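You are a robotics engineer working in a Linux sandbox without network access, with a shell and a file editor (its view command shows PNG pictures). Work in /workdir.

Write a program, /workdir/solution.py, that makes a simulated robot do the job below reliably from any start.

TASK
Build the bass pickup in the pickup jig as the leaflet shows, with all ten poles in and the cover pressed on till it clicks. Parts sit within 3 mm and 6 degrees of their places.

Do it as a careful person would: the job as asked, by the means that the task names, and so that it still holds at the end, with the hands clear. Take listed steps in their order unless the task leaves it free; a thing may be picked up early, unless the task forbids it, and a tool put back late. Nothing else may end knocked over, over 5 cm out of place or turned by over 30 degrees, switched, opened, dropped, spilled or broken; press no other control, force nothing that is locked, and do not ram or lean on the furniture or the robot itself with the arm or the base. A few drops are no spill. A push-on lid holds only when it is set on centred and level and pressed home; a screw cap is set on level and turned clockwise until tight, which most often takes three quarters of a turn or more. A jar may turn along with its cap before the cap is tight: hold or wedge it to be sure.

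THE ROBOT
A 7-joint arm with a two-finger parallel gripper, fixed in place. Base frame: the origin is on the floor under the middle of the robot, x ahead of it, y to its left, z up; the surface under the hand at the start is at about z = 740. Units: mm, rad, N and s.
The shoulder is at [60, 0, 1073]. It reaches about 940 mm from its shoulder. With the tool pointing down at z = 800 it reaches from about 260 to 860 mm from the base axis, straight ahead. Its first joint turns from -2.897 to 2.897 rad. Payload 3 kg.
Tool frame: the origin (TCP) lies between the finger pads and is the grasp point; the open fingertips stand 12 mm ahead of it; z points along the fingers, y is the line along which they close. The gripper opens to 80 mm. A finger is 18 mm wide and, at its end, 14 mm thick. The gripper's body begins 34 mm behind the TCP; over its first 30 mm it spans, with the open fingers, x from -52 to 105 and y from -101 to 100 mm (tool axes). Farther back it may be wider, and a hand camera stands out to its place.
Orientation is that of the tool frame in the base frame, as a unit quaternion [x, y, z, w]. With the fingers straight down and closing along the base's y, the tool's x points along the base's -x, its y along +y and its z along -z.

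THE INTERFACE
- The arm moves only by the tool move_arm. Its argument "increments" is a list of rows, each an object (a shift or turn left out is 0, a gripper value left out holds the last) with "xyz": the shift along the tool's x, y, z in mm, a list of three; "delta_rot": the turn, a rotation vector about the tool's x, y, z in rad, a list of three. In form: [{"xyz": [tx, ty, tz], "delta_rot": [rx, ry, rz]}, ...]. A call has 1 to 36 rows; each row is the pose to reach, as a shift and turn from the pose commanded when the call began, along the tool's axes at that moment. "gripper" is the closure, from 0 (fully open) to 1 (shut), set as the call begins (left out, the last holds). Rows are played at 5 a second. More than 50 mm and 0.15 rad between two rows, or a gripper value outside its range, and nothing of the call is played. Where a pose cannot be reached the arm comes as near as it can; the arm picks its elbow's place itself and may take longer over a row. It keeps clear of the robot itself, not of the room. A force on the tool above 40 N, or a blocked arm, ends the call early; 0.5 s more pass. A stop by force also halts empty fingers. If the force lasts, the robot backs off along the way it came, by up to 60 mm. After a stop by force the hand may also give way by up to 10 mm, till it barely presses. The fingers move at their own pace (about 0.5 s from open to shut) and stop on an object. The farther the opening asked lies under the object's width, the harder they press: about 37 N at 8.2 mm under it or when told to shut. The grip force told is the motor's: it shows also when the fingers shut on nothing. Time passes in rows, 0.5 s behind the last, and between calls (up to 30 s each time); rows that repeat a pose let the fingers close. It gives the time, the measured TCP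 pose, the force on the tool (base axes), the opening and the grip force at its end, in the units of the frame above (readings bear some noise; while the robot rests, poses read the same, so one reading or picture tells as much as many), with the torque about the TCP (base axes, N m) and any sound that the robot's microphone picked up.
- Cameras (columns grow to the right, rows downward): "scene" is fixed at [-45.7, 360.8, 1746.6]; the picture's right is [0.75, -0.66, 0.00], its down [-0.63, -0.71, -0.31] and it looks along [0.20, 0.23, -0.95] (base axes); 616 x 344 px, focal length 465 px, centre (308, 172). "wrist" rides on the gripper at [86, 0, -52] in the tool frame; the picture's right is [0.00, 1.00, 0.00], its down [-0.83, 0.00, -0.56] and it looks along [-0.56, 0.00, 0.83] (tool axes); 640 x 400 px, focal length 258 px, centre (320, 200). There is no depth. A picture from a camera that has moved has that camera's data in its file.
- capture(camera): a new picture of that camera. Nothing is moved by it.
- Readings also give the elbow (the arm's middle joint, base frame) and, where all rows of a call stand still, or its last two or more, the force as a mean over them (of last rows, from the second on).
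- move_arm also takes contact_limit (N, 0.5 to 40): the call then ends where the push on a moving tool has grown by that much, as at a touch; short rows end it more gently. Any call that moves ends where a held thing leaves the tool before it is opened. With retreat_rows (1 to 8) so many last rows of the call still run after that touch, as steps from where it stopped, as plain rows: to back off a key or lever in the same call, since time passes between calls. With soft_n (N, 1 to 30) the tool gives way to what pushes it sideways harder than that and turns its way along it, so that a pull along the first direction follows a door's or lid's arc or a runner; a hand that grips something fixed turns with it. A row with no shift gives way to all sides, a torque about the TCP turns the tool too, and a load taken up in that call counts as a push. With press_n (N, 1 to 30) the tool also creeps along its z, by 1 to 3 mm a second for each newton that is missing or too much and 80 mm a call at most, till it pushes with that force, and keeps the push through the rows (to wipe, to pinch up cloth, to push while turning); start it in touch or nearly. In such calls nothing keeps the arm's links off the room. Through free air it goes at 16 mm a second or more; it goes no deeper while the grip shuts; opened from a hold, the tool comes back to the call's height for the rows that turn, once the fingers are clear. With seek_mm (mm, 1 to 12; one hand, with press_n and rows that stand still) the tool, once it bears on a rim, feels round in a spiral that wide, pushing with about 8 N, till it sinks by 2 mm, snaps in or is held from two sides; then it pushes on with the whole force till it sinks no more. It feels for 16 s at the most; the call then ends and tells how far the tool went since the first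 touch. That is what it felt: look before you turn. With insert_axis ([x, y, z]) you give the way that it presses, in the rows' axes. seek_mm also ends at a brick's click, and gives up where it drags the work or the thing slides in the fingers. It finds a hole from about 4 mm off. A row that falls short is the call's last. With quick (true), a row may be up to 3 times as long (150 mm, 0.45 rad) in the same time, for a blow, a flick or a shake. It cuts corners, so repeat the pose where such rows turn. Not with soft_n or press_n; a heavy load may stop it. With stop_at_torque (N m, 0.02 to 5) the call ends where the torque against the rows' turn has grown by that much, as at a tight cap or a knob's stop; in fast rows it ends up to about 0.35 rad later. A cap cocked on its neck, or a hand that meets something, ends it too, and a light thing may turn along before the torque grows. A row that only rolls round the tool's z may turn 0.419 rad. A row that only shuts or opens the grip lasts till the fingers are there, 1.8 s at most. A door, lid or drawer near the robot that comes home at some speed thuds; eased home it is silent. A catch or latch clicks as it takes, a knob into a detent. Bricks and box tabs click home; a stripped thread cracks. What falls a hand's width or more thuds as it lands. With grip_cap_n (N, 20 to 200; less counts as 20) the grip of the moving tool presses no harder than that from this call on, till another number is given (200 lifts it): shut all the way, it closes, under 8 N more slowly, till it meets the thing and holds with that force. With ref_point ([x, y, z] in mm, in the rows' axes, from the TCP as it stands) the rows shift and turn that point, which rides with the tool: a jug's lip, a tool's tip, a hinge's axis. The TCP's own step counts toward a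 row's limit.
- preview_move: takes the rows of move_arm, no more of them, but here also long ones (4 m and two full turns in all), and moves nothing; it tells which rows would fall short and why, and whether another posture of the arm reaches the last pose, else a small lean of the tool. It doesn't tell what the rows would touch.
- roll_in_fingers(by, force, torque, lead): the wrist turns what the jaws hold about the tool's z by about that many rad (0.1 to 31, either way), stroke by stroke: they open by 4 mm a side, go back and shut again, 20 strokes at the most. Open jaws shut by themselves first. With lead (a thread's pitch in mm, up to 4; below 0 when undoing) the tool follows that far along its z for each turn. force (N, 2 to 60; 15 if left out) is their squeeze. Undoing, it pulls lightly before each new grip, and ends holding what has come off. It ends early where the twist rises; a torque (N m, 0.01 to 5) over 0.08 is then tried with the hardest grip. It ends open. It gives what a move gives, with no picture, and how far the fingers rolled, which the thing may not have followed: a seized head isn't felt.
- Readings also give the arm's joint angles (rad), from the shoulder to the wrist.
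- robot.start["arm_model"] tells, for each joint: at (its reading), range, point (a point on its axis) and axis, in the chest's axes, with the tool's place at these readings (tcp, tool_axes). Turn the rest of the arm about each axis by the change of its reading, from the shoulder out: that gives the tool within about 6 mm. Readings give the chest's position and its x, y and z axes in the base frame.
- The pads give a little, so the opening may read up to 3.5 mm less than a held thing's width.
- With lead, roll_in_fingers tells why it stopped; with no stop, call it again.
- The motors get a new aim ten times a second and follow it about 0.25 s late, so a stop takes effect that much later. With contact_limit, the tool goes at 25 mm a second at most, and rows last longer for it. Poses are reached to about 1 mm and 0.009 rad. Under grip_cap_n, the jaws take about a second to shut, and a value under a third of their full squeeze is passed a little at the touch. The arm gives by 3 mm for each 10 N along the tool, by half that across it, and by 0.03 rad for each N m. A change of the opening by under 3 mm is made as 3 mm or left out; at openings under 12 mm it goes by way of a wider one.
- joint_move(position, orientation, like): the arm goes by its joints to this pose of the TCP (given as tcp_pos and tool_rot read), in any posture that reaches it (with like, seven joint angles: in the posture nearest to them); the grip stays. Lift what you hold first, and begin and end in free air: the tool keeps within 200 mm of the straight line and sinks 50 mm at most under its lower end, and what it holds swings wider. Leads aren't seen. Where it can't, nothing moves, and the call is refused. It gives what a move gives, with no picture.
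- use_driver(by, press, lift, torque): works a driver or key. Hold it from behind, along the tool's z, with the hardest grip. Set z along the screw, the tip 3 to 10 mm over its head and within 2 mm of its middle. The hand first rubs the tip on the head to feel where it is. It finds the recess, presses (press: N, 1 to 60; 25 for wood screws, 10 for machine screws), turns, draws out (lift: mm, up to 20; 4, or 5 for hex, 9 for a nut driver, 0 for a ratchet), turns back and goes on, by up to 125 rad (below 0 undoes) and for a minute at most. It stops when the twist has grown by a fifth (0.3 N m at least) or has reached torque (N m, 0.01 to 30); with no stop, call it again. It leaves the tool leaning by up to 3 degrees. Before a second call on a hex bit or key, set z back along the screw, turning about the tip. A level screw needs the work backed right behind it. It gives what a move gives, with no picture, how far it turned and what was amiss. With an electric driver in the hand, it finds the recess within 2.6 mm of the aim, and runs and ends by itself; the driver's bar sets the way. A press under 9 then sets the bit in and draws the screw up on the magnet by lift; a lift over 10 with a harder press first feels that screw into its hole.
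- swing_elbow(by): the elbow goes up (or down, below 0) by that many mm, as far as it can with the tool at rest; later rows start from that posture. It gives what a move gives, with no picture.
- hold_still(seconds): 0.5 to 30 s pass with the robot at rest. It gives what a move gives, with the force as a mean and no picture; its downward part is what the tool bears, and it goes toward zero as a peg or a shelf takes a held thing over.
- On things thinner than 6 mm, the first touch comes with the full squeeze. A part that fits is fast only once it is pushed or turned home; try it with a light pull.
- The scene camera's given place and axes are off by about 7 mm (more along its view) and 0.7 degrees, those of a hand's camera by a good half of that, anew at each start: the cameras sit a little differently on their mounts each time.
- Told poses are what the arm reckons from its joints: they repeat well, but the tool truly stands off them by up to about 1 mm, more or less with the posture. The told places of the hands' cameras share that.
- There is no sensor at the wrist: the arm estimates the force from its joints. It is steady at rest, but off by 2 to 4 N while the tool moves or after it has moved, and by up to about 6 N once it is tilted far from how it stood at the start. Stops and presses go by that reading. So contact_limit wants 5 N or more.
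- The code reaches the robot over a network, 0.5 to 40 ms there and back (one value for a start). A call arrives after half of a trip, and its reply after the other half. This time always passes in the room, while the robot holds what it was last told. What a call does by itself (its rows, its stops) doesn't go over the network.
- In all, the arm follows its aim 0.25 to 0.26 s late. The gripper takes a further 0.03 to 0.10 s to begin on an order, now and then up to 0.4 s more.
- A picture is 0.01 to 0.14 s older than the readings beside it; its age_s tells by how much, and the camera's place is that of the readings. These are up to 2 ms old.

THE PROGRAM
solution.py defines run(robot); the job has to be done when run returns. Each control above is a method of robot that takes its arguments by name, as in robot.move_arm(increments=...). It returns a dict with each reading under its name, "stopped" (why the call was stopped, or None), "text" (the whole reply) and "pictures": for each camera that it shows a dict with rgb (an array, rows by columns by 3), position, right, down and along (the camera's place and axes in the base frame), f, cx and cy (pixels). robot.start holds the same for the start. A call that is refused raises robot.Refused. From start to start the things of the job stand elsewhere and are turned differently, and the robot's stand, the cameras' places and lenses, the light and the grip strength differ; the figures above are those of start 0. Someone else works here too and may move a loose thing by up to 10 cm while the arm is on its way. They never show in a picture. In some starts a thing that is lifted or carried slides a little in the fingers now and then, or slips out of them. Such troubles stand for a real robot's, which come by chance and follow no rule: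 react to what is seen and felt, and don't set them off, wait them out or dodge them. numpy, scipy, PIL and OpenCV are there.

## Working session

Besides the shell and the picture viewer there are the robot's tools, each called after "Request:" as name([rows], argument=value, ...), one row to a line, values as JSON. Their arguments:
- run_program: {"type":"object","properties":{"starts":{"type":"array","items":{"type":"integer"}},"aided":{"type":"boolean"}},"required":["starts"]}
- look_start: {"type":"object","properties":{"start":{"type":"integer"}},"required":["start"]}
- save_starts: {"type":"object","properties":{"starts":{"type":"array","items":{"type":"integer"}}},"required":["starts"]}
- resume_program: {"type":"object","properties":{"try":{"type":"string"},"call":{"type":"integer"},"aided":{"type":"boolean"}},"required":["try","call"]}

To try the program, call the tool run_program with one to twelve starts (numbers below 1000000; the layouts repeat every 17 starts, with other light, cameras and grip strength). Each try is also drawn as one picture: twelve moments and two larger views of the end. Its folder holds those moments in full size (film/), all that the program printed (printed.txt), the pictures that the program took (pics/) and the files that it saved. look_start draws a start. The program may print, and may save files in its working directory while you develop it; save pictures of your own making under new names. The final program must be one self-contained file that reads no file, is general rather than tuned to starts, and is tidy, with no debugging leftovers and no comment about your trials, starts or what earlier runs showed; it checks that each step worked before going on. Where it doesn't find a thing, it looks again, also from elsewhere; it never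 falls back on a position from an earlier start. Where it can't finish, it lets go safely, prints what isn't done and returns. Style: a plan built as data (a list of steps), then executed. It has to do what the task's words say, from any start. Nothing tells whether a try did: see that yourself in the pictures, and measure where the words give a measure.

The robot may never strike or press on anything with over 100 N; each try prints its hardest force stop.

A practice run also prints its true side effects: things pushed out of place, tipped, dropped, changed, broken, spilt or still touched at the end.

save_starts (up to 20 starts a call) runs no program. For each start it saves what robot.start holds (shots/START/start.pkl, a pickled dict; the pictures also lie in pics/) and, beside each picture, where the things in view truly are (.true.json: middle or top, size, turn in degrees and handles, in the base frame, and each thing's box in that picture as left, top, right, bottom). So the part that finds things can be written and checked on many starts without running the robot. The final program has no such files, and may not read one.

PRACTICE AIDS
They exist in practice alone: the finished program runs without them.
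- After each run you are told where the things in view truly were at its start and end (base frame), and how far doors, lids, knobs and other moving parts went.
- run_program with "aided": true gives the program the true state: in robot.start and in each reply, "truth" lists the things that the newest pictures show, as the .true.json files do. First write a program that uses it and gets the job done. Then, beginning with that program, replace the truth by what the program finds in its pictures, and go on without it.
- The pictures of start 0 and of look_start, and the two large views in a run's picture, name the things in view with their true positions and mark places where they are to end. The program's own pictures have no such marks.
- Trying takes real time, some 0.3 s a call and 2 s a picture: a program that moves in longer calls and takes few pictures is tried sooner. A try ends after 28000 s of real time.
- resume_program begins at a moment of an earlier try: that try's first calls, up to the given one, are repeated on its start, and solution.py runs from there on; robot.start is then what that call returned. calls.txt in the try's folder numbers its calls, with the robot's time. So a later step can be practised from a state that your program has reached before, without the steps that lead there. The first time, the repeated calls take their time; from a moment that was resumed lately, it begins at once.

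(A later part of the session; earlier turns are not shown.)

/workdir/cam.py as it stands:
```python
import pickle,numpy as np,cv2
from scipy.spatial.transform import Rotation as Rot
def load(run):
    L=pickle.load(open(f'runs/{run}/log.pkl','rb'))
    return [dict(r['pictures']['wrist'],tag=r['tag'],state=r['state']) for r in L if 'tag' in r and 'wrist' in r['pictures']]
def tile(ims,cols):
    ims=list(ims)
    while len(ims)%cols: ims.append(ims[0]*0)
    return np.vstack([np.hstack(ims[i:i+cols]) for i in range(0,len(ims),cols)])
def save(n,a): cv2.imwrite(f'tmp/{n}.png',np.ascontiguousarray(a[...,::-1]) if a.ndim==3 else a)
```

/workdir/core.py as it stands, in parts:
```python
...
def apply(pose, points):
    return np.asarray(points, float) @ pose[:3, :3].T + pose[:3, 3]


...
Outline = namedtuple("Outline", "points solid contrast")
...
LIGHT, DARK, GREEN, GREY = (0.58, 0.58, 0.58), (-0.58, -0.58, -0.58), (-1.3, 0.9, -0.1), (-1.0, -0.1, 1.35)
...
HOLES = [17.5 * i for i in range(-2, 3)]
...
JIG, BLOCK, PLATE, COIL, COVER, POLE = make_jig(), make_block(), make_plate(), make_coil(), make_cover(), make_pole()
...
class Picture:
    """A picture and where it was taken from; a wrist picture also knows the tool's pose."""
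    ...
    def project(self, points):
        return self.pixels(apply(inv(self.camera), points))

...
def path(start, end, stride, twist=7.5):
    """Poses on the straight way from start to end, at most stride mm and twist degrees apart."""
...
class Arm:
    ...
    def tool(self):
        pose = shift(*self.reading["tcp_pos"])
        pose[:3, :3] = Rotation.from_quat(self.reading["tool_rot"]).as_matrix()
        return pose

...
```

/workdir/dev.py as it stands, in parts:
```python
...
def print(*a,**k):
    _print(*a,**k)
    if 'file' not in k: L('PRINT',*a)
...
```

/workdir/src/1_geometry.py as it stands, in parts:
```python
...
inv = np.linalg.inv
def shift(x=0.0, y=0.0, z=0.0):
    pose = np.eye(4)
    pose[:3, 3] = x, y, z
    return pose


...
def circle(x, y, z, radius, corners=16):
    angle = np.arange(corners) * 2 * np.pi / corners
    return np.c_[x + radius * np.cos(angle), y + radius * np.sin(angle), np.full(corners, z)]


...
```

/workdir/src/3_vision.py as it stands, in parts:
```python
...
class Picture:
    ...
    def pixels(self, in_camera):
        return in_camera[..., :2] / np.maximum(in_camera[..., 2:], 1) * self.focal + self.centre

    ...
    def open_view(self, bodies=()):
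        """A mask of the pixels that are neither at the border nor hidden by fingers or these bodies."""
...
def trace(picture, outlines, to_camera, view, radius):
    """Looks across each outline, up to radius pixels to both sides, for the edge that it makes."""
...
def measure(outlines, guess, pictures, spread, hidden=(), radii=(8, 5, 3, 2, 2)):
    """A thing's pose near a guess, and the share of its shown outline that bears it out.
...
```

Request:
run_program(starts=[3,11])

```text
start 3: the program crashed; ended at 152 s after 84 calls; force stops 0; side effects: none; picture: runs/011_start3/film.png
truly, at the start (base frame, mm): green baseplate middle [751.0, 71.0, 758.0], turned -84.0 degrees; wound bass coil middle [691.0, 232.0, 747.0], turned 93.0 degrees; wound bass coil middle [494.0, 89.0, 747.0], turned -165.0 degrees; pole piece middle [655.0, -349.0, 750.0], turned -29.0 degrees; pole piece middle [795.0, -247.0, 750.0], turned 40.0 degrees; pole piece middle [724.0, -132.0, 750.0], turned 22.0 degrees; pole piece middle [511.0, -242.0, 750.0], turned 107.0 degrees; pole piece middle [529.0, -310.0, 750.0], turned 91.0 degrees; pole piece middle [474.0, -185.0, 750.0], turned -28.0 degrees; pole piece middle [471.0, -130.0, 750.0], turned -121.0 degrees; pole piece middle [733.0, -234.0, 750.0], turned 97.0 degrees; pole piece middle [483.0, -273.0, 750.0], turned -92.0 degrees; pole piece middle [673.0, 36.0, 750.0], turned 39.0 degrees; black bass cover middle [431.0, -20.0, 749.0], turned 38.0 degrees; drilled pole block middle [630.0, -230.0, 749.0], turned -90.0 degrees; baseplate rest middle [751.0, 71.0, 747.0], turned -84.0 degrees
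truly, at the end (base frame, mm): green baseplate middle [605.0, -49.0, 760.0], turned -90.0 degrees; wound bass coil middle [594.0, -48.0, 771.0], turned 90.0 degrees; wound bass coil middle [616.0, -49.0, 766.0], turned -90.0 degrees; pole piece middle [655.0, -349.0, 750.0], turned -29.0 degrees; pole piece middle [795.0, -247.0, 750.0], turned 40.0 degrees; pole piece middle [724.0, -132.0, 750.0], turned 22.0 degrees; pole piece middle [511.0, -242.0, 750.0], turned 107.0 degrees; pole piece middle [529.0, -310.0, 750.0], turned 91.0 degrees; pole piece middle [474.0, -185.0, 750.0], turned -28.0 degrees; pole piece middle [471.0, -130.0, 750.0], turned -121.0 degrees; pole piece middle [733.0, -234.0, 750.0], turned 97.0 degrees; pole piece middle [483.0, -273.0, 750.0], turned -92.0 degrees; pole piece middle [673.0, 36.0, 750.0], turned 39.0 degrees; black bass cover middle [431.0, -20.0, 749.0], turned 38.0 degrees; baseplate rest middle [751.0, 71.0, 747.0], turned -84.0 degrees; bass pickup leaflet middle [923.0, -37.0, 873.0], turned -88.0 degrees
set coil 2 on its pins: the coil doesn't sit right
Traceback (most recent call last):
  File "solution.py", line 1339, in run
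    try: _run(robot)
         ~~~~^^^^^^^
  File "solution.py", line 1275, in run
    if not carry_out(job, step):
           ~~~~~~~~~^^^^^^^^^^^
  File "solution.py", line 1331, in carry_out
    L('STEP',step.what); STATE['job']=job; return _carry(job,step)
                                                  ~~~~~~^^^^^^^^^^
  File "solution.py", line 1264, in carry_out
    job.take_stock()
    ~~~~~~~~~~~~~~^^
  File "solution.py", line 1237, in take_stock
    self.survey()
    ~~~~~~~~~~~^^
  File "solution.py", line 1294, in g
    r=f(self,*a,**k); after(self,r,*a,**k); return r
                      ~~~~~^^^^^^^^^^^^^^^
  File "solution.py", line 1325, in <lambda>
    wrapm(Job,'survey',lambda s,r:L('  survey',[(t.shape.name[:5]+'L'*lying(t.pose),*t.pose[:3,3].round().astype(int).tolist()) for t in s.bench.loose]))
                                                                  ~~~^~~~~~~~~~~~~~
TypeError: can't multiply sequence by non-int of type 'numpy.bool'

start 11: the program crashed; ended at 159 s after 85 calls; force stops 0; side effects: none; picture: runs/011_start11/film.png
truly, at the start (base frame, mm): green baseplate middle [737.0, 367.0, 758.0], turned -87.0 degrees; wound bass coil middle [727.0, 478.0, 747.0], turned 31.0 degrees; wound bass coil middle [518.0, 536.0, 747.0], turned -71.0 degrees; pole piece middle [646.0, 189.0, 750.0], turned 13.0 degrees; pole piece middle [532.0, 94.0, 750.0], turned 58.0 degrees; pole piece middle [764.0, 147.0, 750.0], turned 38.0 degrees; pole piece middle [556.0, 195.0, 750.0], turned -163.0 degrees; pole piece middle [499.0, 126.0, 750.0], turned -94.0 degrees; pole piece middle [711.0, 218.0, 750.0], turned 128.0 degrees; pole piece middle [681.0, 235.0, 745.0], turned 81.0 degrees; pole piece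 middle [676.0, 307.0, 750.0], turned 74.0 degrees; pole piece middle [748.0, 35.0, 745.0], turned 73.0 degrees; pole piece middle [512.0, 223.0, 750.0], turned 38.0 degrees; black bass cover middle [449.0, 347.0, 749.0], turned -45.0 degrees; control pot middle [560.0, -106.0, 757.0], turned -70.0 degrees; control pot middle [626.0, -42.0, 757.0], turned -125.0 degrees
truly, at the end (base frame, mm): green baseplate middle [605.0, 301.0, 760.0], turned -90.0 degrees; wound bass coil middle [585.0, 503.0, 747.0], turned 134.0 degrees; wound bass coil middle [617.0, 300.0, 766.0], turned -90.0 degrees; pole piece middle [711.0, 218.0, 750.0], turned 128.0 degrees; pole piece middle [681.0, 235.0, 745.0], turned 81.0 degrees; pole piece middle [676.0, 307.0, 750.0], turned 74.0 degrees; pole piece middle [748.0, 35.0, 745.0], turned 73.0 degrees; black bass cover middle [449.0, 347.0, 749.0], turned -45.0 degrees; baseplate rest middle [737.0, 367.0, 747.0], turned -87.0 degrees; bass pickup leaflet middle [915.0, 304.0, 873.0], turned -90.0 degrees
set coil 2 on its pins: the part slipped out of the fingers
Traceback (most recent call last):
  File "solution.py", line 1339, in run
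    try: _run(robot)
         ~~~~^^^^^^^
  File "solution.py", line 1275, in run
    if not carry_out(job, step):
           ~~~~~~~~~^^^^^^^^^^^
  File "solution.py", line 1331, in carry_out
    L('STEP',step.what); STATE['job']=job; return _carry(job,step)
                                                  ~~~~~~^^^^^^^^^^
  File "solution.py", line 1264, in carry_out
    job.take_stock()
    ~~~~~~~~~~~~~~^^
  File "solution.py", line 1237, in take_stock
    self.survey()
    ~~~~~~~~~~~^^
  File "solution.py", line 1294, in g
    r=f(self,*a,**k); after(self,r,*a,**k); return r
                      ~~~~~^^^^^^^^^^^^^^^
  File "solution.py", line 1325, in <lambda>
    wrapm(Job,'survey',lambda s,r:L('  survey',[(t.shape.name[:5]+'L'*lying(t.pose),*t.pose[:3,3].round().astype(int).tolist()) for t in s.bench.loose]))
                                                                  ~~~^~~~~~~~~~~~~~
TypeError: can't multiply sequence by non-int of type 'numpy.bool'
```

```bash
cd /workdir && sed -i "s/'L'\*lying(t.pose)/'L'*bool(lying(t.pose))/" dev.py && wc -l src/*.py; ls runs/011_start3; cut -c1-230 runs/011_start3/log.txt | head -70; echo; cut -c1-250 runs/011_start11/log.txt | sed -n '/coil 2/,/Trace/p'
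```

```text
  102 src/1_geometry.py
   98 src/2_shapes.py
  213 src/3_vision.py
  165 src/4_bench.py
  127 src/5_arm.py
   93 src/6_plan.py
  482 src/7_job.py
 1280 total
calls.txt
film
film.png
log.txt
pics
printed.txt
shots.pkl
solution.py
[   0.0] STEP find the jig
[   4.7]    find_jig pic0 share 0.99 d(tool) [ 1.49 -1.26 -1.35] rot [0.4 0.8 1.6] at [603.5 -54.8 741.7]
[   4.7] STEP calibrate the wrist camera
[  27.1] STEP find the parts
[  47.8] STEP lay the baseplate in the jig
[  47.8]   choose take the baseplate: cost 2.3 [750.   70.6 763. ] yaw-84 p0.0 r3.0 open 64 makeshift False swing 0 strain 0.0
[  60.0]    look_again pic13 share 0.98 d(tool) [-0.83  0.27  0.53] rot [ 0.1 -0.3 -0. ] at [751.   69.9 753.3]
[  63.8]    lower -> short -0.1 miss(tool) [-0.17  0.24  0.12] at [750.6  69.7 762.4] yaw-84 p-0.2 r3.0 Fz 0.9
[  66.1]    grip: [750.6  69.7 762.4] yaw-84 p-0.2 r3.0 w48.5 F[-2.7  0.   0.7]  []
[  67.4]   choose fit the baseplate: cost 0.8 [604.1 -50.8 764.3] yaw-90 p-0.2 r3.0 open 56 makeshift False swing 0 strain 0.0
[  70.4]    look_in_hand pic14 share 0.99 d(tool) [ 0.27 -0.12 -0.14] rot [-0.1 -0.4  0.2] at [604.5 -50.4 785.3]
[  70.4]    look_in_hand pic14 share 0.86 d(tool) [ 0.15  0.48 -1.65] rot [1.1 4.4 1.1] at [605.1 -50.5 786.8]
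[  70.4]    look_in_hand pic14 share 0.99 d(tool) [ 0.28 -0.12 -0.14] rot [-0.1 -7.4  0.2] at [604.5 -50.4 785.3]
[  70.4]   lined up [604.2 -51.1 764.2] yaw-90 p-0.7 r3.1 drop 6.5 grip [0.41 0.04 8.94]
[  73.0]    lower -> short 0.4 miss(tool) [-0.11  0.06 -0.42] at [604.2 -51.2 771.1] yaw-90 p-0.5 r3.1 Fz 0.5
[  80.3]    confirm_part pic15 share 0.99 d(tool) [ 0.98  0.   -1.6 ] rot [-0.8 -0.1 -0.1] at [604.2 -50.6 757.1]
[  80.3]    confirm_part pic15 share 0.84 d(tool) [0.31 0.52 0.08] rot [0. 0. 0.] at [604.4 -50.1 755.3]
[  80.3] STEP set coil 1 on its pins
[  80.3]   choose take the coil: cost 0.0 [493.5  88.3 757.2] yaw16 p0.0 r0.0 open 36 makeshift False swing 0 strain 0.0
[  84.2]    look_again pic16 share 0.92 d(tool) [-0.23 -0.16  0.42] rot [ 0.2 -0.4  0.1] at [493.7  88.2 739.5]
[  88.0]    lower -> short 0.5 miss(tool) [-0.06  0.01 -0.49] at [493.8  88.2 757.3] yaw16 p-0.1 r-0.1 Fz 0.4
[  90.1]    grip: [493.8  88.2 757.3] yaw16 p-0.1 r-0.1 w21.2 F[-0.3  1.   0.5]  []
[  91.4]   choose fit the coil: cost 0.2 [615.6 -50.  776. ] yaw90 p-0.1 r-0.1 open 28 makeshift False swing 0 strain 0.0
[  95.0]    look_in_hand pic17 share 0.73 d(tool) [ 0.92  0.25 -0.94] rot [0.4 0.1 0.1] at [616.  -50.8 789.2]
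[  95.0]    look_in_hand pic17 share 0.73 d(tool) [ 0.84  0.25 -0.89] rot [0.4 7.  0.1] at [616.  -50.7 789.2]
[  95.0]    look_in_hand pic17 share 0.73 d(tool) [ 1.    0.26 -1.  ] rot [ 0.4 -6.9  0.1] at [616.  -50.9 789.3]
[  95.0]   lined up [615.7 -49.1 775.1] yaw90 p-0.1 r-0.5 drop 0.0 grip [ 0.94  0.25 16.85]
[  97.8]    lower -> short 0.9 miss(tool) [ 0.12 -0.06 -0.89] at [615.8 -49.2 776. ] yaw90 p-0.2 r-0.5 Fz 2.3
[ 105.5]    confirm_part pic18 share 1.00 d(tool) [-0.37  0.46 -0.7 ] rot [ 0.9  0.  -0.3] at [616.2 -49.6 758.8]
[ 105.5]    confirm_part pic18 share 0.99 d(tool) [-0.46  0.46 -0.12] rot [ 0.   0.  -0.3] at [616.1 -49.6 758.3]
[ 105.5] STEP set coil 2 on its pins
[ 105.5]   choose take the coil: cost 0.2 [690.3 231.1 763.3] yaw93 p0.0 r0.0 open 36 makeshift False swing 0 strain 0.0
[ 111.0]    look_again pic19 share 0.99 d(tool) [ 0.26 -0.23  0.29] rot [-0.1  0.2 -0.1] at [690.6 230.8 739.5]
[ 114.7]    lower -> short -0.4 miss(tool) [0.04 0.18 0.39] at [690.4 230.8 762.6] yaw93 p-0.2 r0.2 Fz 1.4
[ 116.8]    grip: [690.7 230.8 762.8] yaw93 p0.2 r-0.2 w21.0 F[-0.6 -1.   1.9]  []
[ 118.2]   choose fit the coil: cost 0.6 [593.5 -49.6 781.6] yaw90 p0.2 r-0.2 open 28 makeshift False swing 0 strain 0.0
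[ 122.0]    look_in_hand pic20 share 0.77 d(tool) [ 1.18  0.01 -0.93] rot [ 0.5 -0.3  0.2] at [593.4 -50.4 789. ]
[ 122.0]    look_in_hand pic20 share 0.77 d(tool) [ 1.28  0.01 -1.  ] rot [0.5 6.6 0.1] at [593.4 -50.5 789.1]
[ 122.0]    look_in_hand pic20 share 0.75 d(tool) [ 1.04  0.01 -0.84] rot [ 0.4 -7.2  0.2] at [593.4 -50.2 788.9]
[ 122.0]   lined up [593.7 -48.5 780.6] yaw90 p0.5 r0.2 drop 6.0 grip [ 1.22  0.01 22.37]
[ 124.5]    lower -> short 0.6 miss(tool) [-0.01 -0.   -0.56] at [593.7 -48.5 787.2] yaw90 p0.5 r-0.2 Fz 0.9
[ 132.1]    confirm_part pic21 share 0.98 d(tool) [ 2.2   0.88 -5.21] rot [-2.3  0.1 -0. ] at [592.8 -48.6 763.9]
[ 132.1] PRINT set coil 2 on its pins: the coil doesn't sit right
[ 135.0]    confirm_part pic22 share 0.35 d(tool) [0.2  0.73 2.39] rot [-0.3 -0.4  0.3] at [604.  -48.8 756.5]
[ 135.0]    confirm_part pic22 share 0.77 d(tool) [ 0.52 -0.27 -0.48] rot [-0.1 -0.2 -0.1] at [615.7 -49.9 758.9]
[ 135.0]    confirm_part pic22 share 0.76 d(tool) [ 0.13 -0.23  0.04] rot [ 0.  0. -0.] at [616.  -49.8 758.3]
[ 135.0]    confirm_part pic22 share 0.99 d(tool) [ 2.04  1.08 -5.17] rot [-2.3  0.2  0.1] at [592.8 -48.6 763.8]
[ 151.9] Traceback (most recent call last):
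  File "solution.py", line 1339, in run
    try: _run(robot)
         ~~~~^^^^^^^
  File "solution.py", line 1275, in run
    if not carry_out(job, step):
           ~~~~~~~~~^^^^^^^^^^^
  File "solution.py", line 1331, in carry_out
    L('STEP',step.what); STATE['job']=job; return _carry(job,step)
                                                  ~~~~~~^^^^^^^^^^
  File "solution.py", line 1264, in carry_out
    job.take_stock()
    ~~~~~~~~~~~~~~^^
  File "solution.py", line 1237, in take_stock
    self.survey()
    ~~~~~~~~~~~^^
  File "solution.py", line 1294, in g
    r=f(self,*a,**k); after(self,r,*a,**k); return r
                      ~~~~~^^^^^^^^^^^^^^^
  File "solution.py", line 1325, in <lambda>
    wrapm(Job,'survey',lambda s,r:L('  survey',[(t.shape.name[:5]+'L'*lying(t.pose),*t.pose[:3,3].round().astype(int).tolist()) for t in s.bench.loose]))
                                                                  ~~~^~~~~~~~~~~~~~
TypeError: can't multiply sequence by non-int of type 'numpy.bool'

[ 114.2] STEP set coil 2 on its pins
[ 114.2]   choose take the coil: cost 4.1 [723.5 477.1 758.2] yaw31 p16.0 r0.0 open 36 makeshift True swing 0 strain 0.0
[ 118.8]    look_again pic20 share 0.88 d(tool) [-0.02 -0.54  0.19] rot [ 0.8 -0.2 -0.1] at [726.8 478.5 739.2]
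[ 122.5]    lower -> short -0.5 miss(tool) [0.13 0.11 0.48] at [723.8 476.8 757.5] yaw32 p16.1 r-0.2 Fz -1.7
[ 124.8]    grip: [723.8 476.8 757.7] yaw32 p16.1 r-0.2 w21.3 F[-0.1 -0.7 -1.7]  []
[ 126.2]   choose put the coil down: cost 2.3 [586.2 497.7 757.3] yaw134 p16.0 r-0.1 open 33 makeshift False swing 0 strain 0.0
[ 133.1]    lower: [587.9 497.5 769.1] yaw133 p16.1 r-0.2 w0.4 F[ 0.7  0.  -2.9] stopped in row 5: the held thing left the tool; the commande []
[ 133.1] PRINT set coil 2 on its pins: the part slipped out of the fingers
[ 142.0]    confirm_part pic21 share 0.41 d(tool) [ 0.56 -0.09  7.55] rot [ 2.  -0.1 -0. ] at [602.7 300.1 751.1]
[ 142.0]    confirm_part pic21 share 1.00 d(tool) [ 0.15  0.07 -0.7 ] rot [ 1.1 -0.4 -0.2] at [616.4 300.3 758.5]
[ 142.0]    confirm_part pic21 share 0.98 d(tool) [0.07 0.1  0.02] rot [ 0.   0.  -0.1] at [616.3 300.4 757.8]
[ 142.0]    confirm_part pic21 share 0.22 d(tool) [ 1.69  0.39 -0.97] rot [ 0.4 -0.   0. ] at [592.4 300.7 759.1]
[ 159.0] Traceback (most recent call last):
```

```bash
cd /workdir && cat > ov.py <<'E'
"""ov.py RUN n[:zoom] ... : overlays of the last fits on pictures"""
import sys,pickle
from core import *
from cam import tile,save
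def loadshots(run):
    S=pickle.load(open(f'runs/{run}/shots.pkl','rb')); P=[]
    for s in S:
        p=Picture(s['data'],s['tcp'],s['opening'],s['eye']); p.raw=s['data']['rgb']; p.fits=s['fits']; p.who=s['who']; p.truth=s['truth']; P.append(p)
    return P
def overlay(p,z=1,size=(640,400),lines=True):
    im=cv2.resize(p.raw,None,fx=z,fy=z,interpolation=cv2.INTER_CUBIC); best={}
    for f in p.fits:
        if f[0] not in best or f[3]>best[f[0]][3]+.02: best[f[0]]=f
    c=np.array([320,200])*z
    for k,(who,outs,pose,share) in enumerate(best.values()):
        allp=[]
        for pts,solid in outs:
            px=(p.project(apply(pose,pts))+.5)*z-.5; allp.append(px)
            q=(np.clip(px,-9000,9000)*16).round().astype(np.int32)
            if lines: cv2.polylines(im,[cv2.convexHull(q) if solid else q],True,[(255,0,0),(0,0,255),(0,200,0)][k%3],1,cv2.LINE_AA,4)
        if k==0: c=np.vstack(allp).mean(0)
    x0=int(np.clip(c[0]-size[0]/2,0,im.shape[1]-size[0])); y0=int(np.clip(c[1]-size[1]/2,0,im.shape[0]-size[1]))
    return im[y0:y0+size[1],x0:x0+size[0]][::-1,::-1]
if __name__=='__main__':
    ims=[]
    for a in sys.argv[1:]:
        if '_' in a: P=loadshots(a); continue
        n,z=(a.rstrip('n').split(':')+['1'])[:2]; ims.append(overlay(P[int(n)],float(z),lines=not a.endswith('n')))
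    save('a',tile(ims,min(3,len(ims)) if len(ims)!=4 else 2))
E
python3 - <<'E'
import sys; sys.path.insert(0,'/workdir')
from ov import *
P=loadshots('011_start3')
save('a',np.hstack([overlay(P[20],3,(500,1100)),overlay(P[17],3,(500,1100)),overlay(P[19],4,(500,1100))]))
E
```

```text
(no output)
```

View /workdir/tmp/a.png

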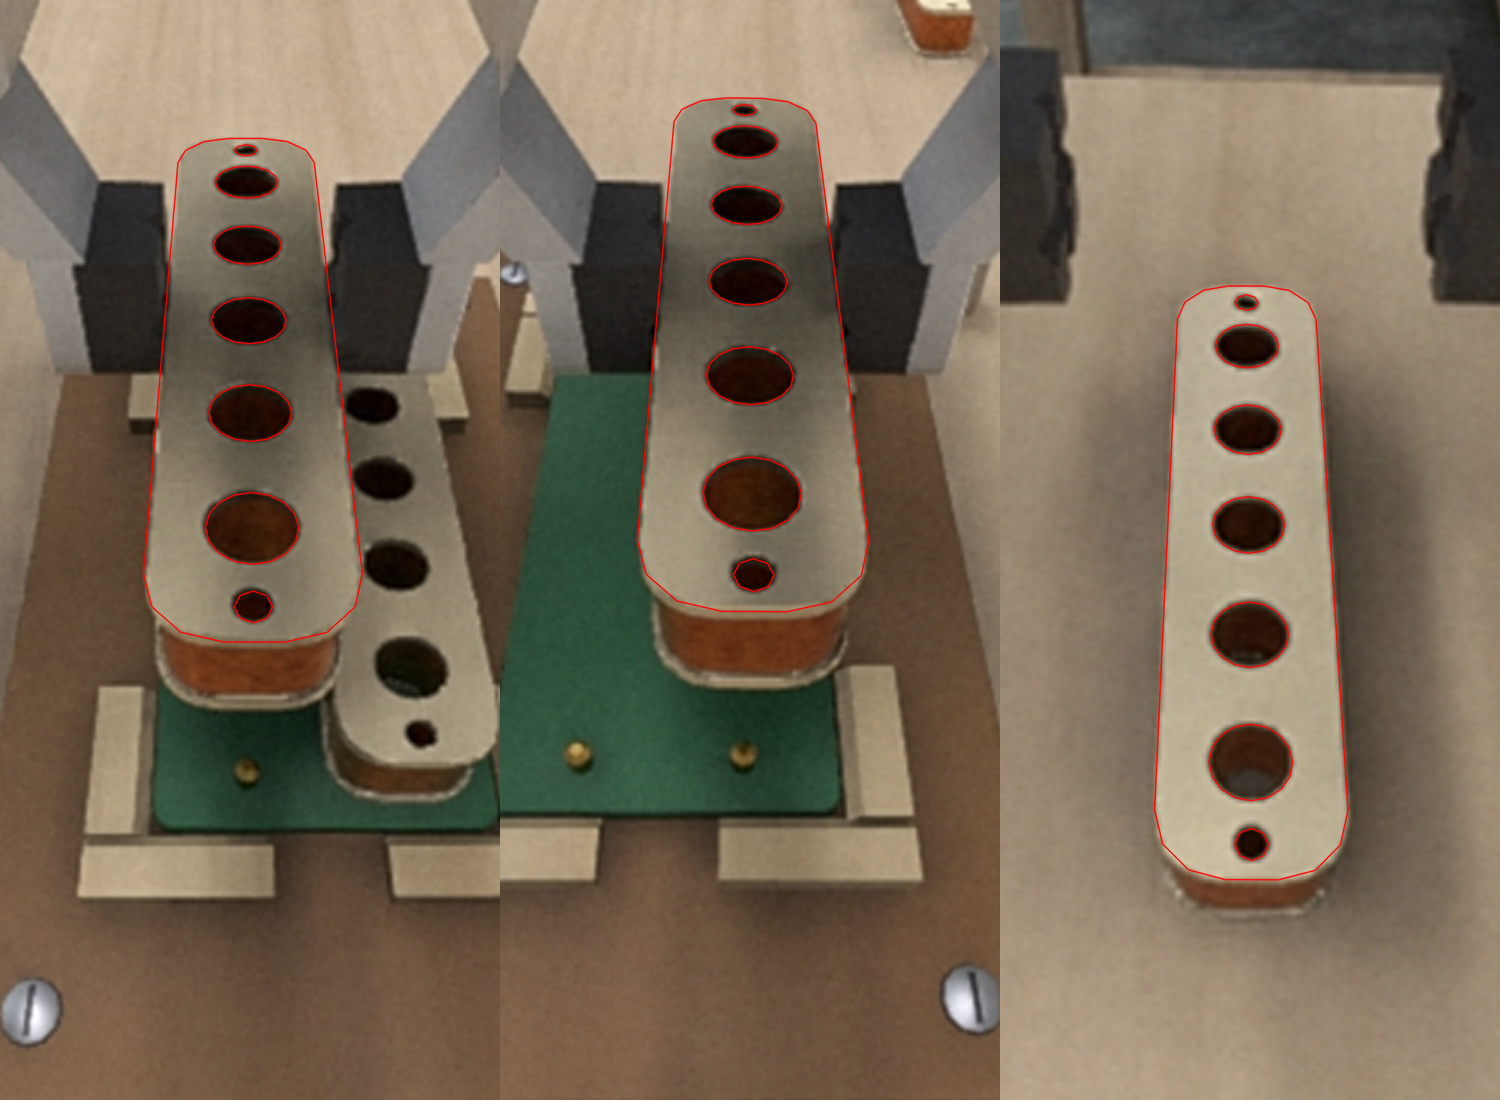

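```bash
cd /workdir && cat > t_dim.py <<'E'
from ov import *
np.set_printoptions(precision=2,suppress=True,linewidth=170)
from scipy.optimize import least_squares
def analyse(p,pose):
    # free-form: circle centres and radii in the coil's top plane
    C=inv(p.camera)@pose; view=p.open_view(p.fingers); out=[]
    def back(px):
        ray=np.c_[(px-p.centre)/p.focal,np.ones(len(px))]; Ci=inv(C); o=Ci[:3,3]; d=ray@Ci[:3,:3].T
        return o+d*((15-o[2])/d[:,2])[:,None]
    for x,r in [(x,4.85) for x in HOLES]+[(-45,1.85),(45,1.85)]:
        e=trace(p,[Outline(circle(x,0,15,r,48),False,DARK)],C,view,2)
        q=back(e.pixels[e.found])
        if len(q)<6: continue
        s=least_squares(lambda v:np.hypot(q[:,0]-v[0],q[:,1]-v[1])-v[2],[x,0,r],loss='soft_l1',f_scale=.1).x
        out.append(f'{s[0]:.2f},{s[1]:.2f} r{s[2]:.2f}')
    e=trace(p,[COIL.outlines[-1]],C,view,3); q=back(e.pixels[e.found])
    m=np.abs(q[:,0])<38
    out.append(f'w {np.median(q[m&(q[:,1]>0),1]):.2f} {np.median(q[m&(q[:,1]<0),1]):.2f}')
    near=q[np.sign(q[:,0])==np.sign(inv(C)[0,3])]; near=near[np.abs(near[:,0])>39]
    return ' | '.join(out),near
for run in ('011_start3','011_start11'):
  P=loadshots(run)
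  for n,p in enumerate(P):
    f=[f for f in p.fits if len(f[1])==8 and f[3]>.7 and f[0] in('look_again','look_in_hand')]
    if not f: continue
    pose=f[0][2]
    holes,sh=measure(COIL.outlines[:7],pose,[p],(3,3,3,0,3,3),radii=(4,3,2,2))
    print(run,n,f[0][0],'holes-only minus full (tool)',(inv(p.tool)@holes)[:3,3]-(inv(p.tool)@pose)[:3,3],round(sh,2))
    t,near=analyse(p,holes); print('    ',t)
    if n==20 and run=='011_start3': print(near[::3,:2].T)
E
python3 t_dim.py
```

```text
011_start3 16 look_again holes-only minus full (tool) [ 0.46  0.   -0.49] 1.0
     -35.00,0.02 r4.78 | -17.48,-0.01 r4.80 | -0.08,-0.06 r4.68 | 17.32,0.07 r4.57 | 35.07,0.07 r4.66 | -45.02,-0.01 r1.90 | 44.95,0.04 r1.63 | w 10.76 -10.75
011_start3 17 look_in_hand holes-only minus full (tool) [ 0.82  0.04 -0.56] 0.96
     -34.94,-0.01 r4.83 | -17.53,-0.05 r4.88 | -0.07,0.00 r4.87 | 17.41,0.01 r4.76 | 35.05,-0.02 r4.76 | -44.76,-0.02 r1.99 | 44.98,0.08 r1.78 | w 10.47 -10.66
011_start3 19 look_again holes-only minus full (tool) [ 0.38  0.02 -0.43] 1.0
     -34.99,0.02 r4.68 | -17.55,-0.01 r4.72 | 0.10,0.01 r4.70 | 17.49,0.03 r4.85 | 34.97,-0.03 r4.81 | -44.99,-0.09 r1.63 | 44.89,0.04 r1.90 | w 10.82 -10.76
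011_start3 20 look_in_hand holes-only minus full (tool) [ 0.21  0.   -0.16] 0.97
     -35.05,0.02 r4.72 | -17.55,-0.04 r4.84 | 0.02,-0.05 r4.88 | 17.57,0.03 r4.80 | 34.85,-0.07 r4.93 | -45.04,0.09 r1.69 | 44.78,-0.13 r1.95 | w 10.66 -10.64
[[ 48.95  49.13  47.89  45.82  43.44  40.71  41.16  43.88  46.59  48.16  49.23  49.5   49.56  49.75]
 [  3.26   5.45   7.62   9.12  10.02  11.08 -10.68 -10.24  -9.29  -7.52  -5.29  -3.17  -0.97   1.12]]
011_start11 16 look_again holes-only minus full (tool) [ 0.18  0.01 -0.15] 1.0
     -35.15,0.05 r4.48 | -17.61,0.01 r4.58 | -0.08,-0.02 r4.64 | 17.54,0.01 r4.68 | 35.03,-0.02 r4.81 | -45.08,0.01 r1.61 | 45.01,0.04 r1.83 | w 10.85 -10.83
011_start11 17 look_in_hand holes-only minus full (tool) [ 0.68  0.02 -0.42] 0.99
     -34.98,-0.06 r4.51 | -17.53,-0.06 r4.68 | 0.05,-0.01 r4.73 | 17.55,0.04 r4.80 | 34.84,-0.02 r4.91 | -45.01,-0.05 r1.80 | 44.87,0.02 r1.93 | w 10.80 -10.57
011_start11 18 look_in_hand holes-only minus full (tool) [ 0.69  0.02 -0.43] 1.0
     -34.99,-0.07 r4.50 | -17.55,-0.06 r4.66 | 0.02,0.02 r4.75 | 17.59,0.04 r4.77 | 34.90,0.01 r4.88 | -45.04,-0.06 r1.81 | 44.88,0.05 r1.90 | w 10.81 -10.55
011_start11 20 look_again holes-only minus full (tool) [-0.49  0.06  0.63] 1.0
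     -35.03,-0.01 r4.77 | -17.48,0.03 r4.63 | 0.07,0.01 r4.47 | 17.61,0.11 r4.37 | 35.11,0.09 r4.21 | -45.10,-0.07 r1.85 | 45.21,-0.02 r1.96 | w 10.86 -11.05
```

```bash
cd /workdir && cat >> t_dim.py <<'E'
print()
for run,ns in (('011_start3',(17,20)),('011_start11',(17,))):
  P=loadshots(run)
  for n in ns:
    p=P[n]; f=[f for f in p.fits if f[0]=='look_in_hand'][0]; pose=f[2]
    g=p.tool@shift(-1.1,0,.93)@inv(p.tool)@pose
    for sp in ((3,3,0,0,0,3),(3,3,0,0,3,3)):
      q,sh=measure(COIL.outlines[:7],g,[p],sp,radii=(4,3,2,2))
      print(run,n,(inv(p.tool)@q)[:3,3],Rotation.from_matrix((inv(g)@q)[:3,:3]).as_rotvec(True),round(sh,2),'cam',(inv(q)@p.camera)[:3,3]); print('   ',analyse(p,q)[0])
E
python3 t_dim.py | tail -12; cut -c1-200 runs/011_start11/log.txt | sed -n '/coil 1/,/coil 2/p'; python3 - <<'E'
import sys; sys.path.insert(0,'/workdir')
from ov import *
P=loadshots('011_start3'); p=P[20]
im=p.raw[::-1,::-1][60:330,250:390]
save('a',np.clip(cv2.resize(im,None,fx=5,fy=5,interpolation=cv2.INTER_CUBIC)*1.6,0,255).astype(np.uint8))
E
```

```text
011_start3 17 [-0.28  0.22 17.78] [-0.    0.    0.01] 0.9 cam [-87.7    2.73  72.98]
    -35.31,0.03 r4.97 | -17.52,-0.02 r4.99 | 0.27,0.03 r4.98 | 17.99,0.02 r4.85 | 35.76,-0.01 r4.81 | -45.38,0.04 r2.05 | 45.79,0.03 r1.78 | w 10.83 -10.93
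011_start3 17 [-0.52  0.2  17.78] [-0.   -0.48  0.09] 0.94 cam [-87.33   2.87  73.71]
    -35.17,0.09 r4.97 | -17.46,0.02 r4.98 | 0.11,0.05 r4.92 | 17.60,0.02 r4.79 | 35.02,-0.04 r4.75 | -45.22,0.10 r2.06 | 44.78,0.05 r1.75 | w 10.89 -10.97
011_start3 20 [ 0.09 -0.05 23.3 ] [-0. -0.  0.] 0.96 cam [88.14 -2.   77.61]
    -35.72,-0.01 r4.79 | -17.99,-0.07 r4.90 | -0.18,-0.07 r4.96 | 17.62,0.02 r4.88 | 35.18,-0.07 r5.01 | -45.78,-0.01 r1.74 | 45.28,-0.12 r1.99 | w 10.79 -10.83
011_start3 20 [-0.1  -0.08 23.31] [-0.    0.57  0.19] 0.95 cam [87.56 -2.33 78.48]
    -34.97,0.03 r4.71 | -17.65,-0.06 r4.85 | -0.12,-0.10 r4.92 | 17.48,-0.07 r4.86 | 34.94,-0.20 r5.02 | -44.74,0.12 r1.69 | 45.02,-0.28 r1.99 | w 10.75 -11.01
011_start11 17 [-1.28  0.23 17.5 ] [-0.    0.   -0.02] 0.85 cam [85.36 -1.59 68.47]
    -35.62,0.04 r4.58 | -17.96,0.00 r4.77 | -0.12,0.02 r4.83 | 17.74,0.07 r4.92 | 35.41,-0.01 r5.04 | -45.78,0.04 r1.78 | 45.72,0.01 r2.00 | w 11.11 -10.87
011_start11 17 [-1.41  0.21 17.5 ] [0.   0.56 0.03] 0.93 cam [84.81 -1.69 69.31]
    -34.87,0.01 r4.50 | -17.62,-0.03 r4.70 | -0.15,0.00 r4.80 | 17.48,0.03 r4.90 | 35.06,-0.06 r5.05 | -44.72,0.00 r1.76 | 45.34,-0.03 r1.99 | w 11.12 -10.95
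[  80.8] STEP set coil 1 on its pins
[  80.8]   choose take the coil: cost 0.3 [516.7 535.9 756.9] yaw110 p0.0 r0.0 open 36 makeshift False swing 0 strain 0.0
[  87.1]    look_again pic16 share 0.95 d(tool) [ 0.54 -0.56  0.63] rot [-0.2  0.4 -0.1] at [517.4 535.6 739. ]
[  90.9]    lower -> short -0.1 miss(tool) [-0.42 -0.26  0.11] at [517.5 536.1 756.2] yaw110 p-0.3 r0.1 Fz -2.0
[  93.0]    grip: [517.3 536.2 756. ] yaw110 p0.2 r-0.1 w21.3 F[ 0.2 -0.2 -2.3]  []
[  94.3]   choose fit the coil: cost 0.0 [615.8 301.5 774.7] yaw90 p0.2 r-0.1 open 28 makeshift False swing 0 strain 0.0
[  97.9]    look_in_hand pic17 share 0.70 d(tool) [-0.53  0.19 -0.41] rot [-0.1  0.2  0.2] at [615.4 301.4 788. ]
[  97.9]    look_in_hand pic17 share 0.70 d(tool) [-0.46  0.2  -0.45] rot [-0.1  7.1  0.2] at [615.4 301.4 788.1]
[  97.9]    look_in_hand pic17 share 0.26 d(tool) [ 3.91 -0.07 -2.  ] rot [ 0.1 -1.7 -0.1] at [615.7 297.  789.6]
[  97.9]   lined up [615.9 301.  774.3] yaw90 p0.1 r-0.3 drop 0.0 grip [ 0.12  0.19 16.57]
[ 100.7]    lower: [616.2 301.8 780. ] yaw90 p0.2 r-0.2 w21.3 F[ 0.   0.1 -2.7] stopped in row 11: the force on the tool changed by as much  []
[ 100.7]    lower -> short 5.7 miss(tool) [-0.82 -0.29 -5.67] at [616.2 301.8 780. ] yaw90 p0.2 r-0.2 Fz -2.7
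[ 101.9]   choose fit the coil: cost 0.0 [615.9 301.  774.3] yaw90 p0.1 r-0.3 open 28 makeshift False swing 0 strain 0.0
[ 103.6]    look_in_hand pic18 share 0.71 d(tool) [-0.05  0.08  0.01] rot [-0.3 -0.   0. ] at [615.6 301.  787.2]
[ 103.6]    look_in_hand pic18 share 0.71 d(tool) [ 0.01  0.08 -0.03] rot [-0.3  6.9  0. ] at [615.5 300.9 787.3]
[ 103.6]    look_in_hand pic18 share 0.71 d(tool) [-0.1   0.07  0.04] rot [-0.2 -7.   0. ] at [615.6 301.1 787.2]
[ 103.6]   lined up [615.9 300.9 774.3] yaw90 p0.1 r-0.5 drop 0.0 grip [ 0.07  0.27 16.58]
[ 106.4]    lower -> short 0.7 miss(tool) [ 0.63 -0.36 -0.66] at [616.3 300.3 775. ] yaw90 p-0.0 r-0.3 Fz -2.4
[ 114.2]    confirm_part pic19 share 1.00 d(tool) [-0.48 -0.61 -0.96] rot [1.5 0.1 0.1] at [616.5 300.3 758.6]
[ 114.2]    confirm_part pic19 share 0.98 d(tool) [-0.57 -0.61 -0.15] rot [0. 0. 0.] at [616.4 300.3 757.8]
[ 114.2] STEP set coil 2 on its pins
```

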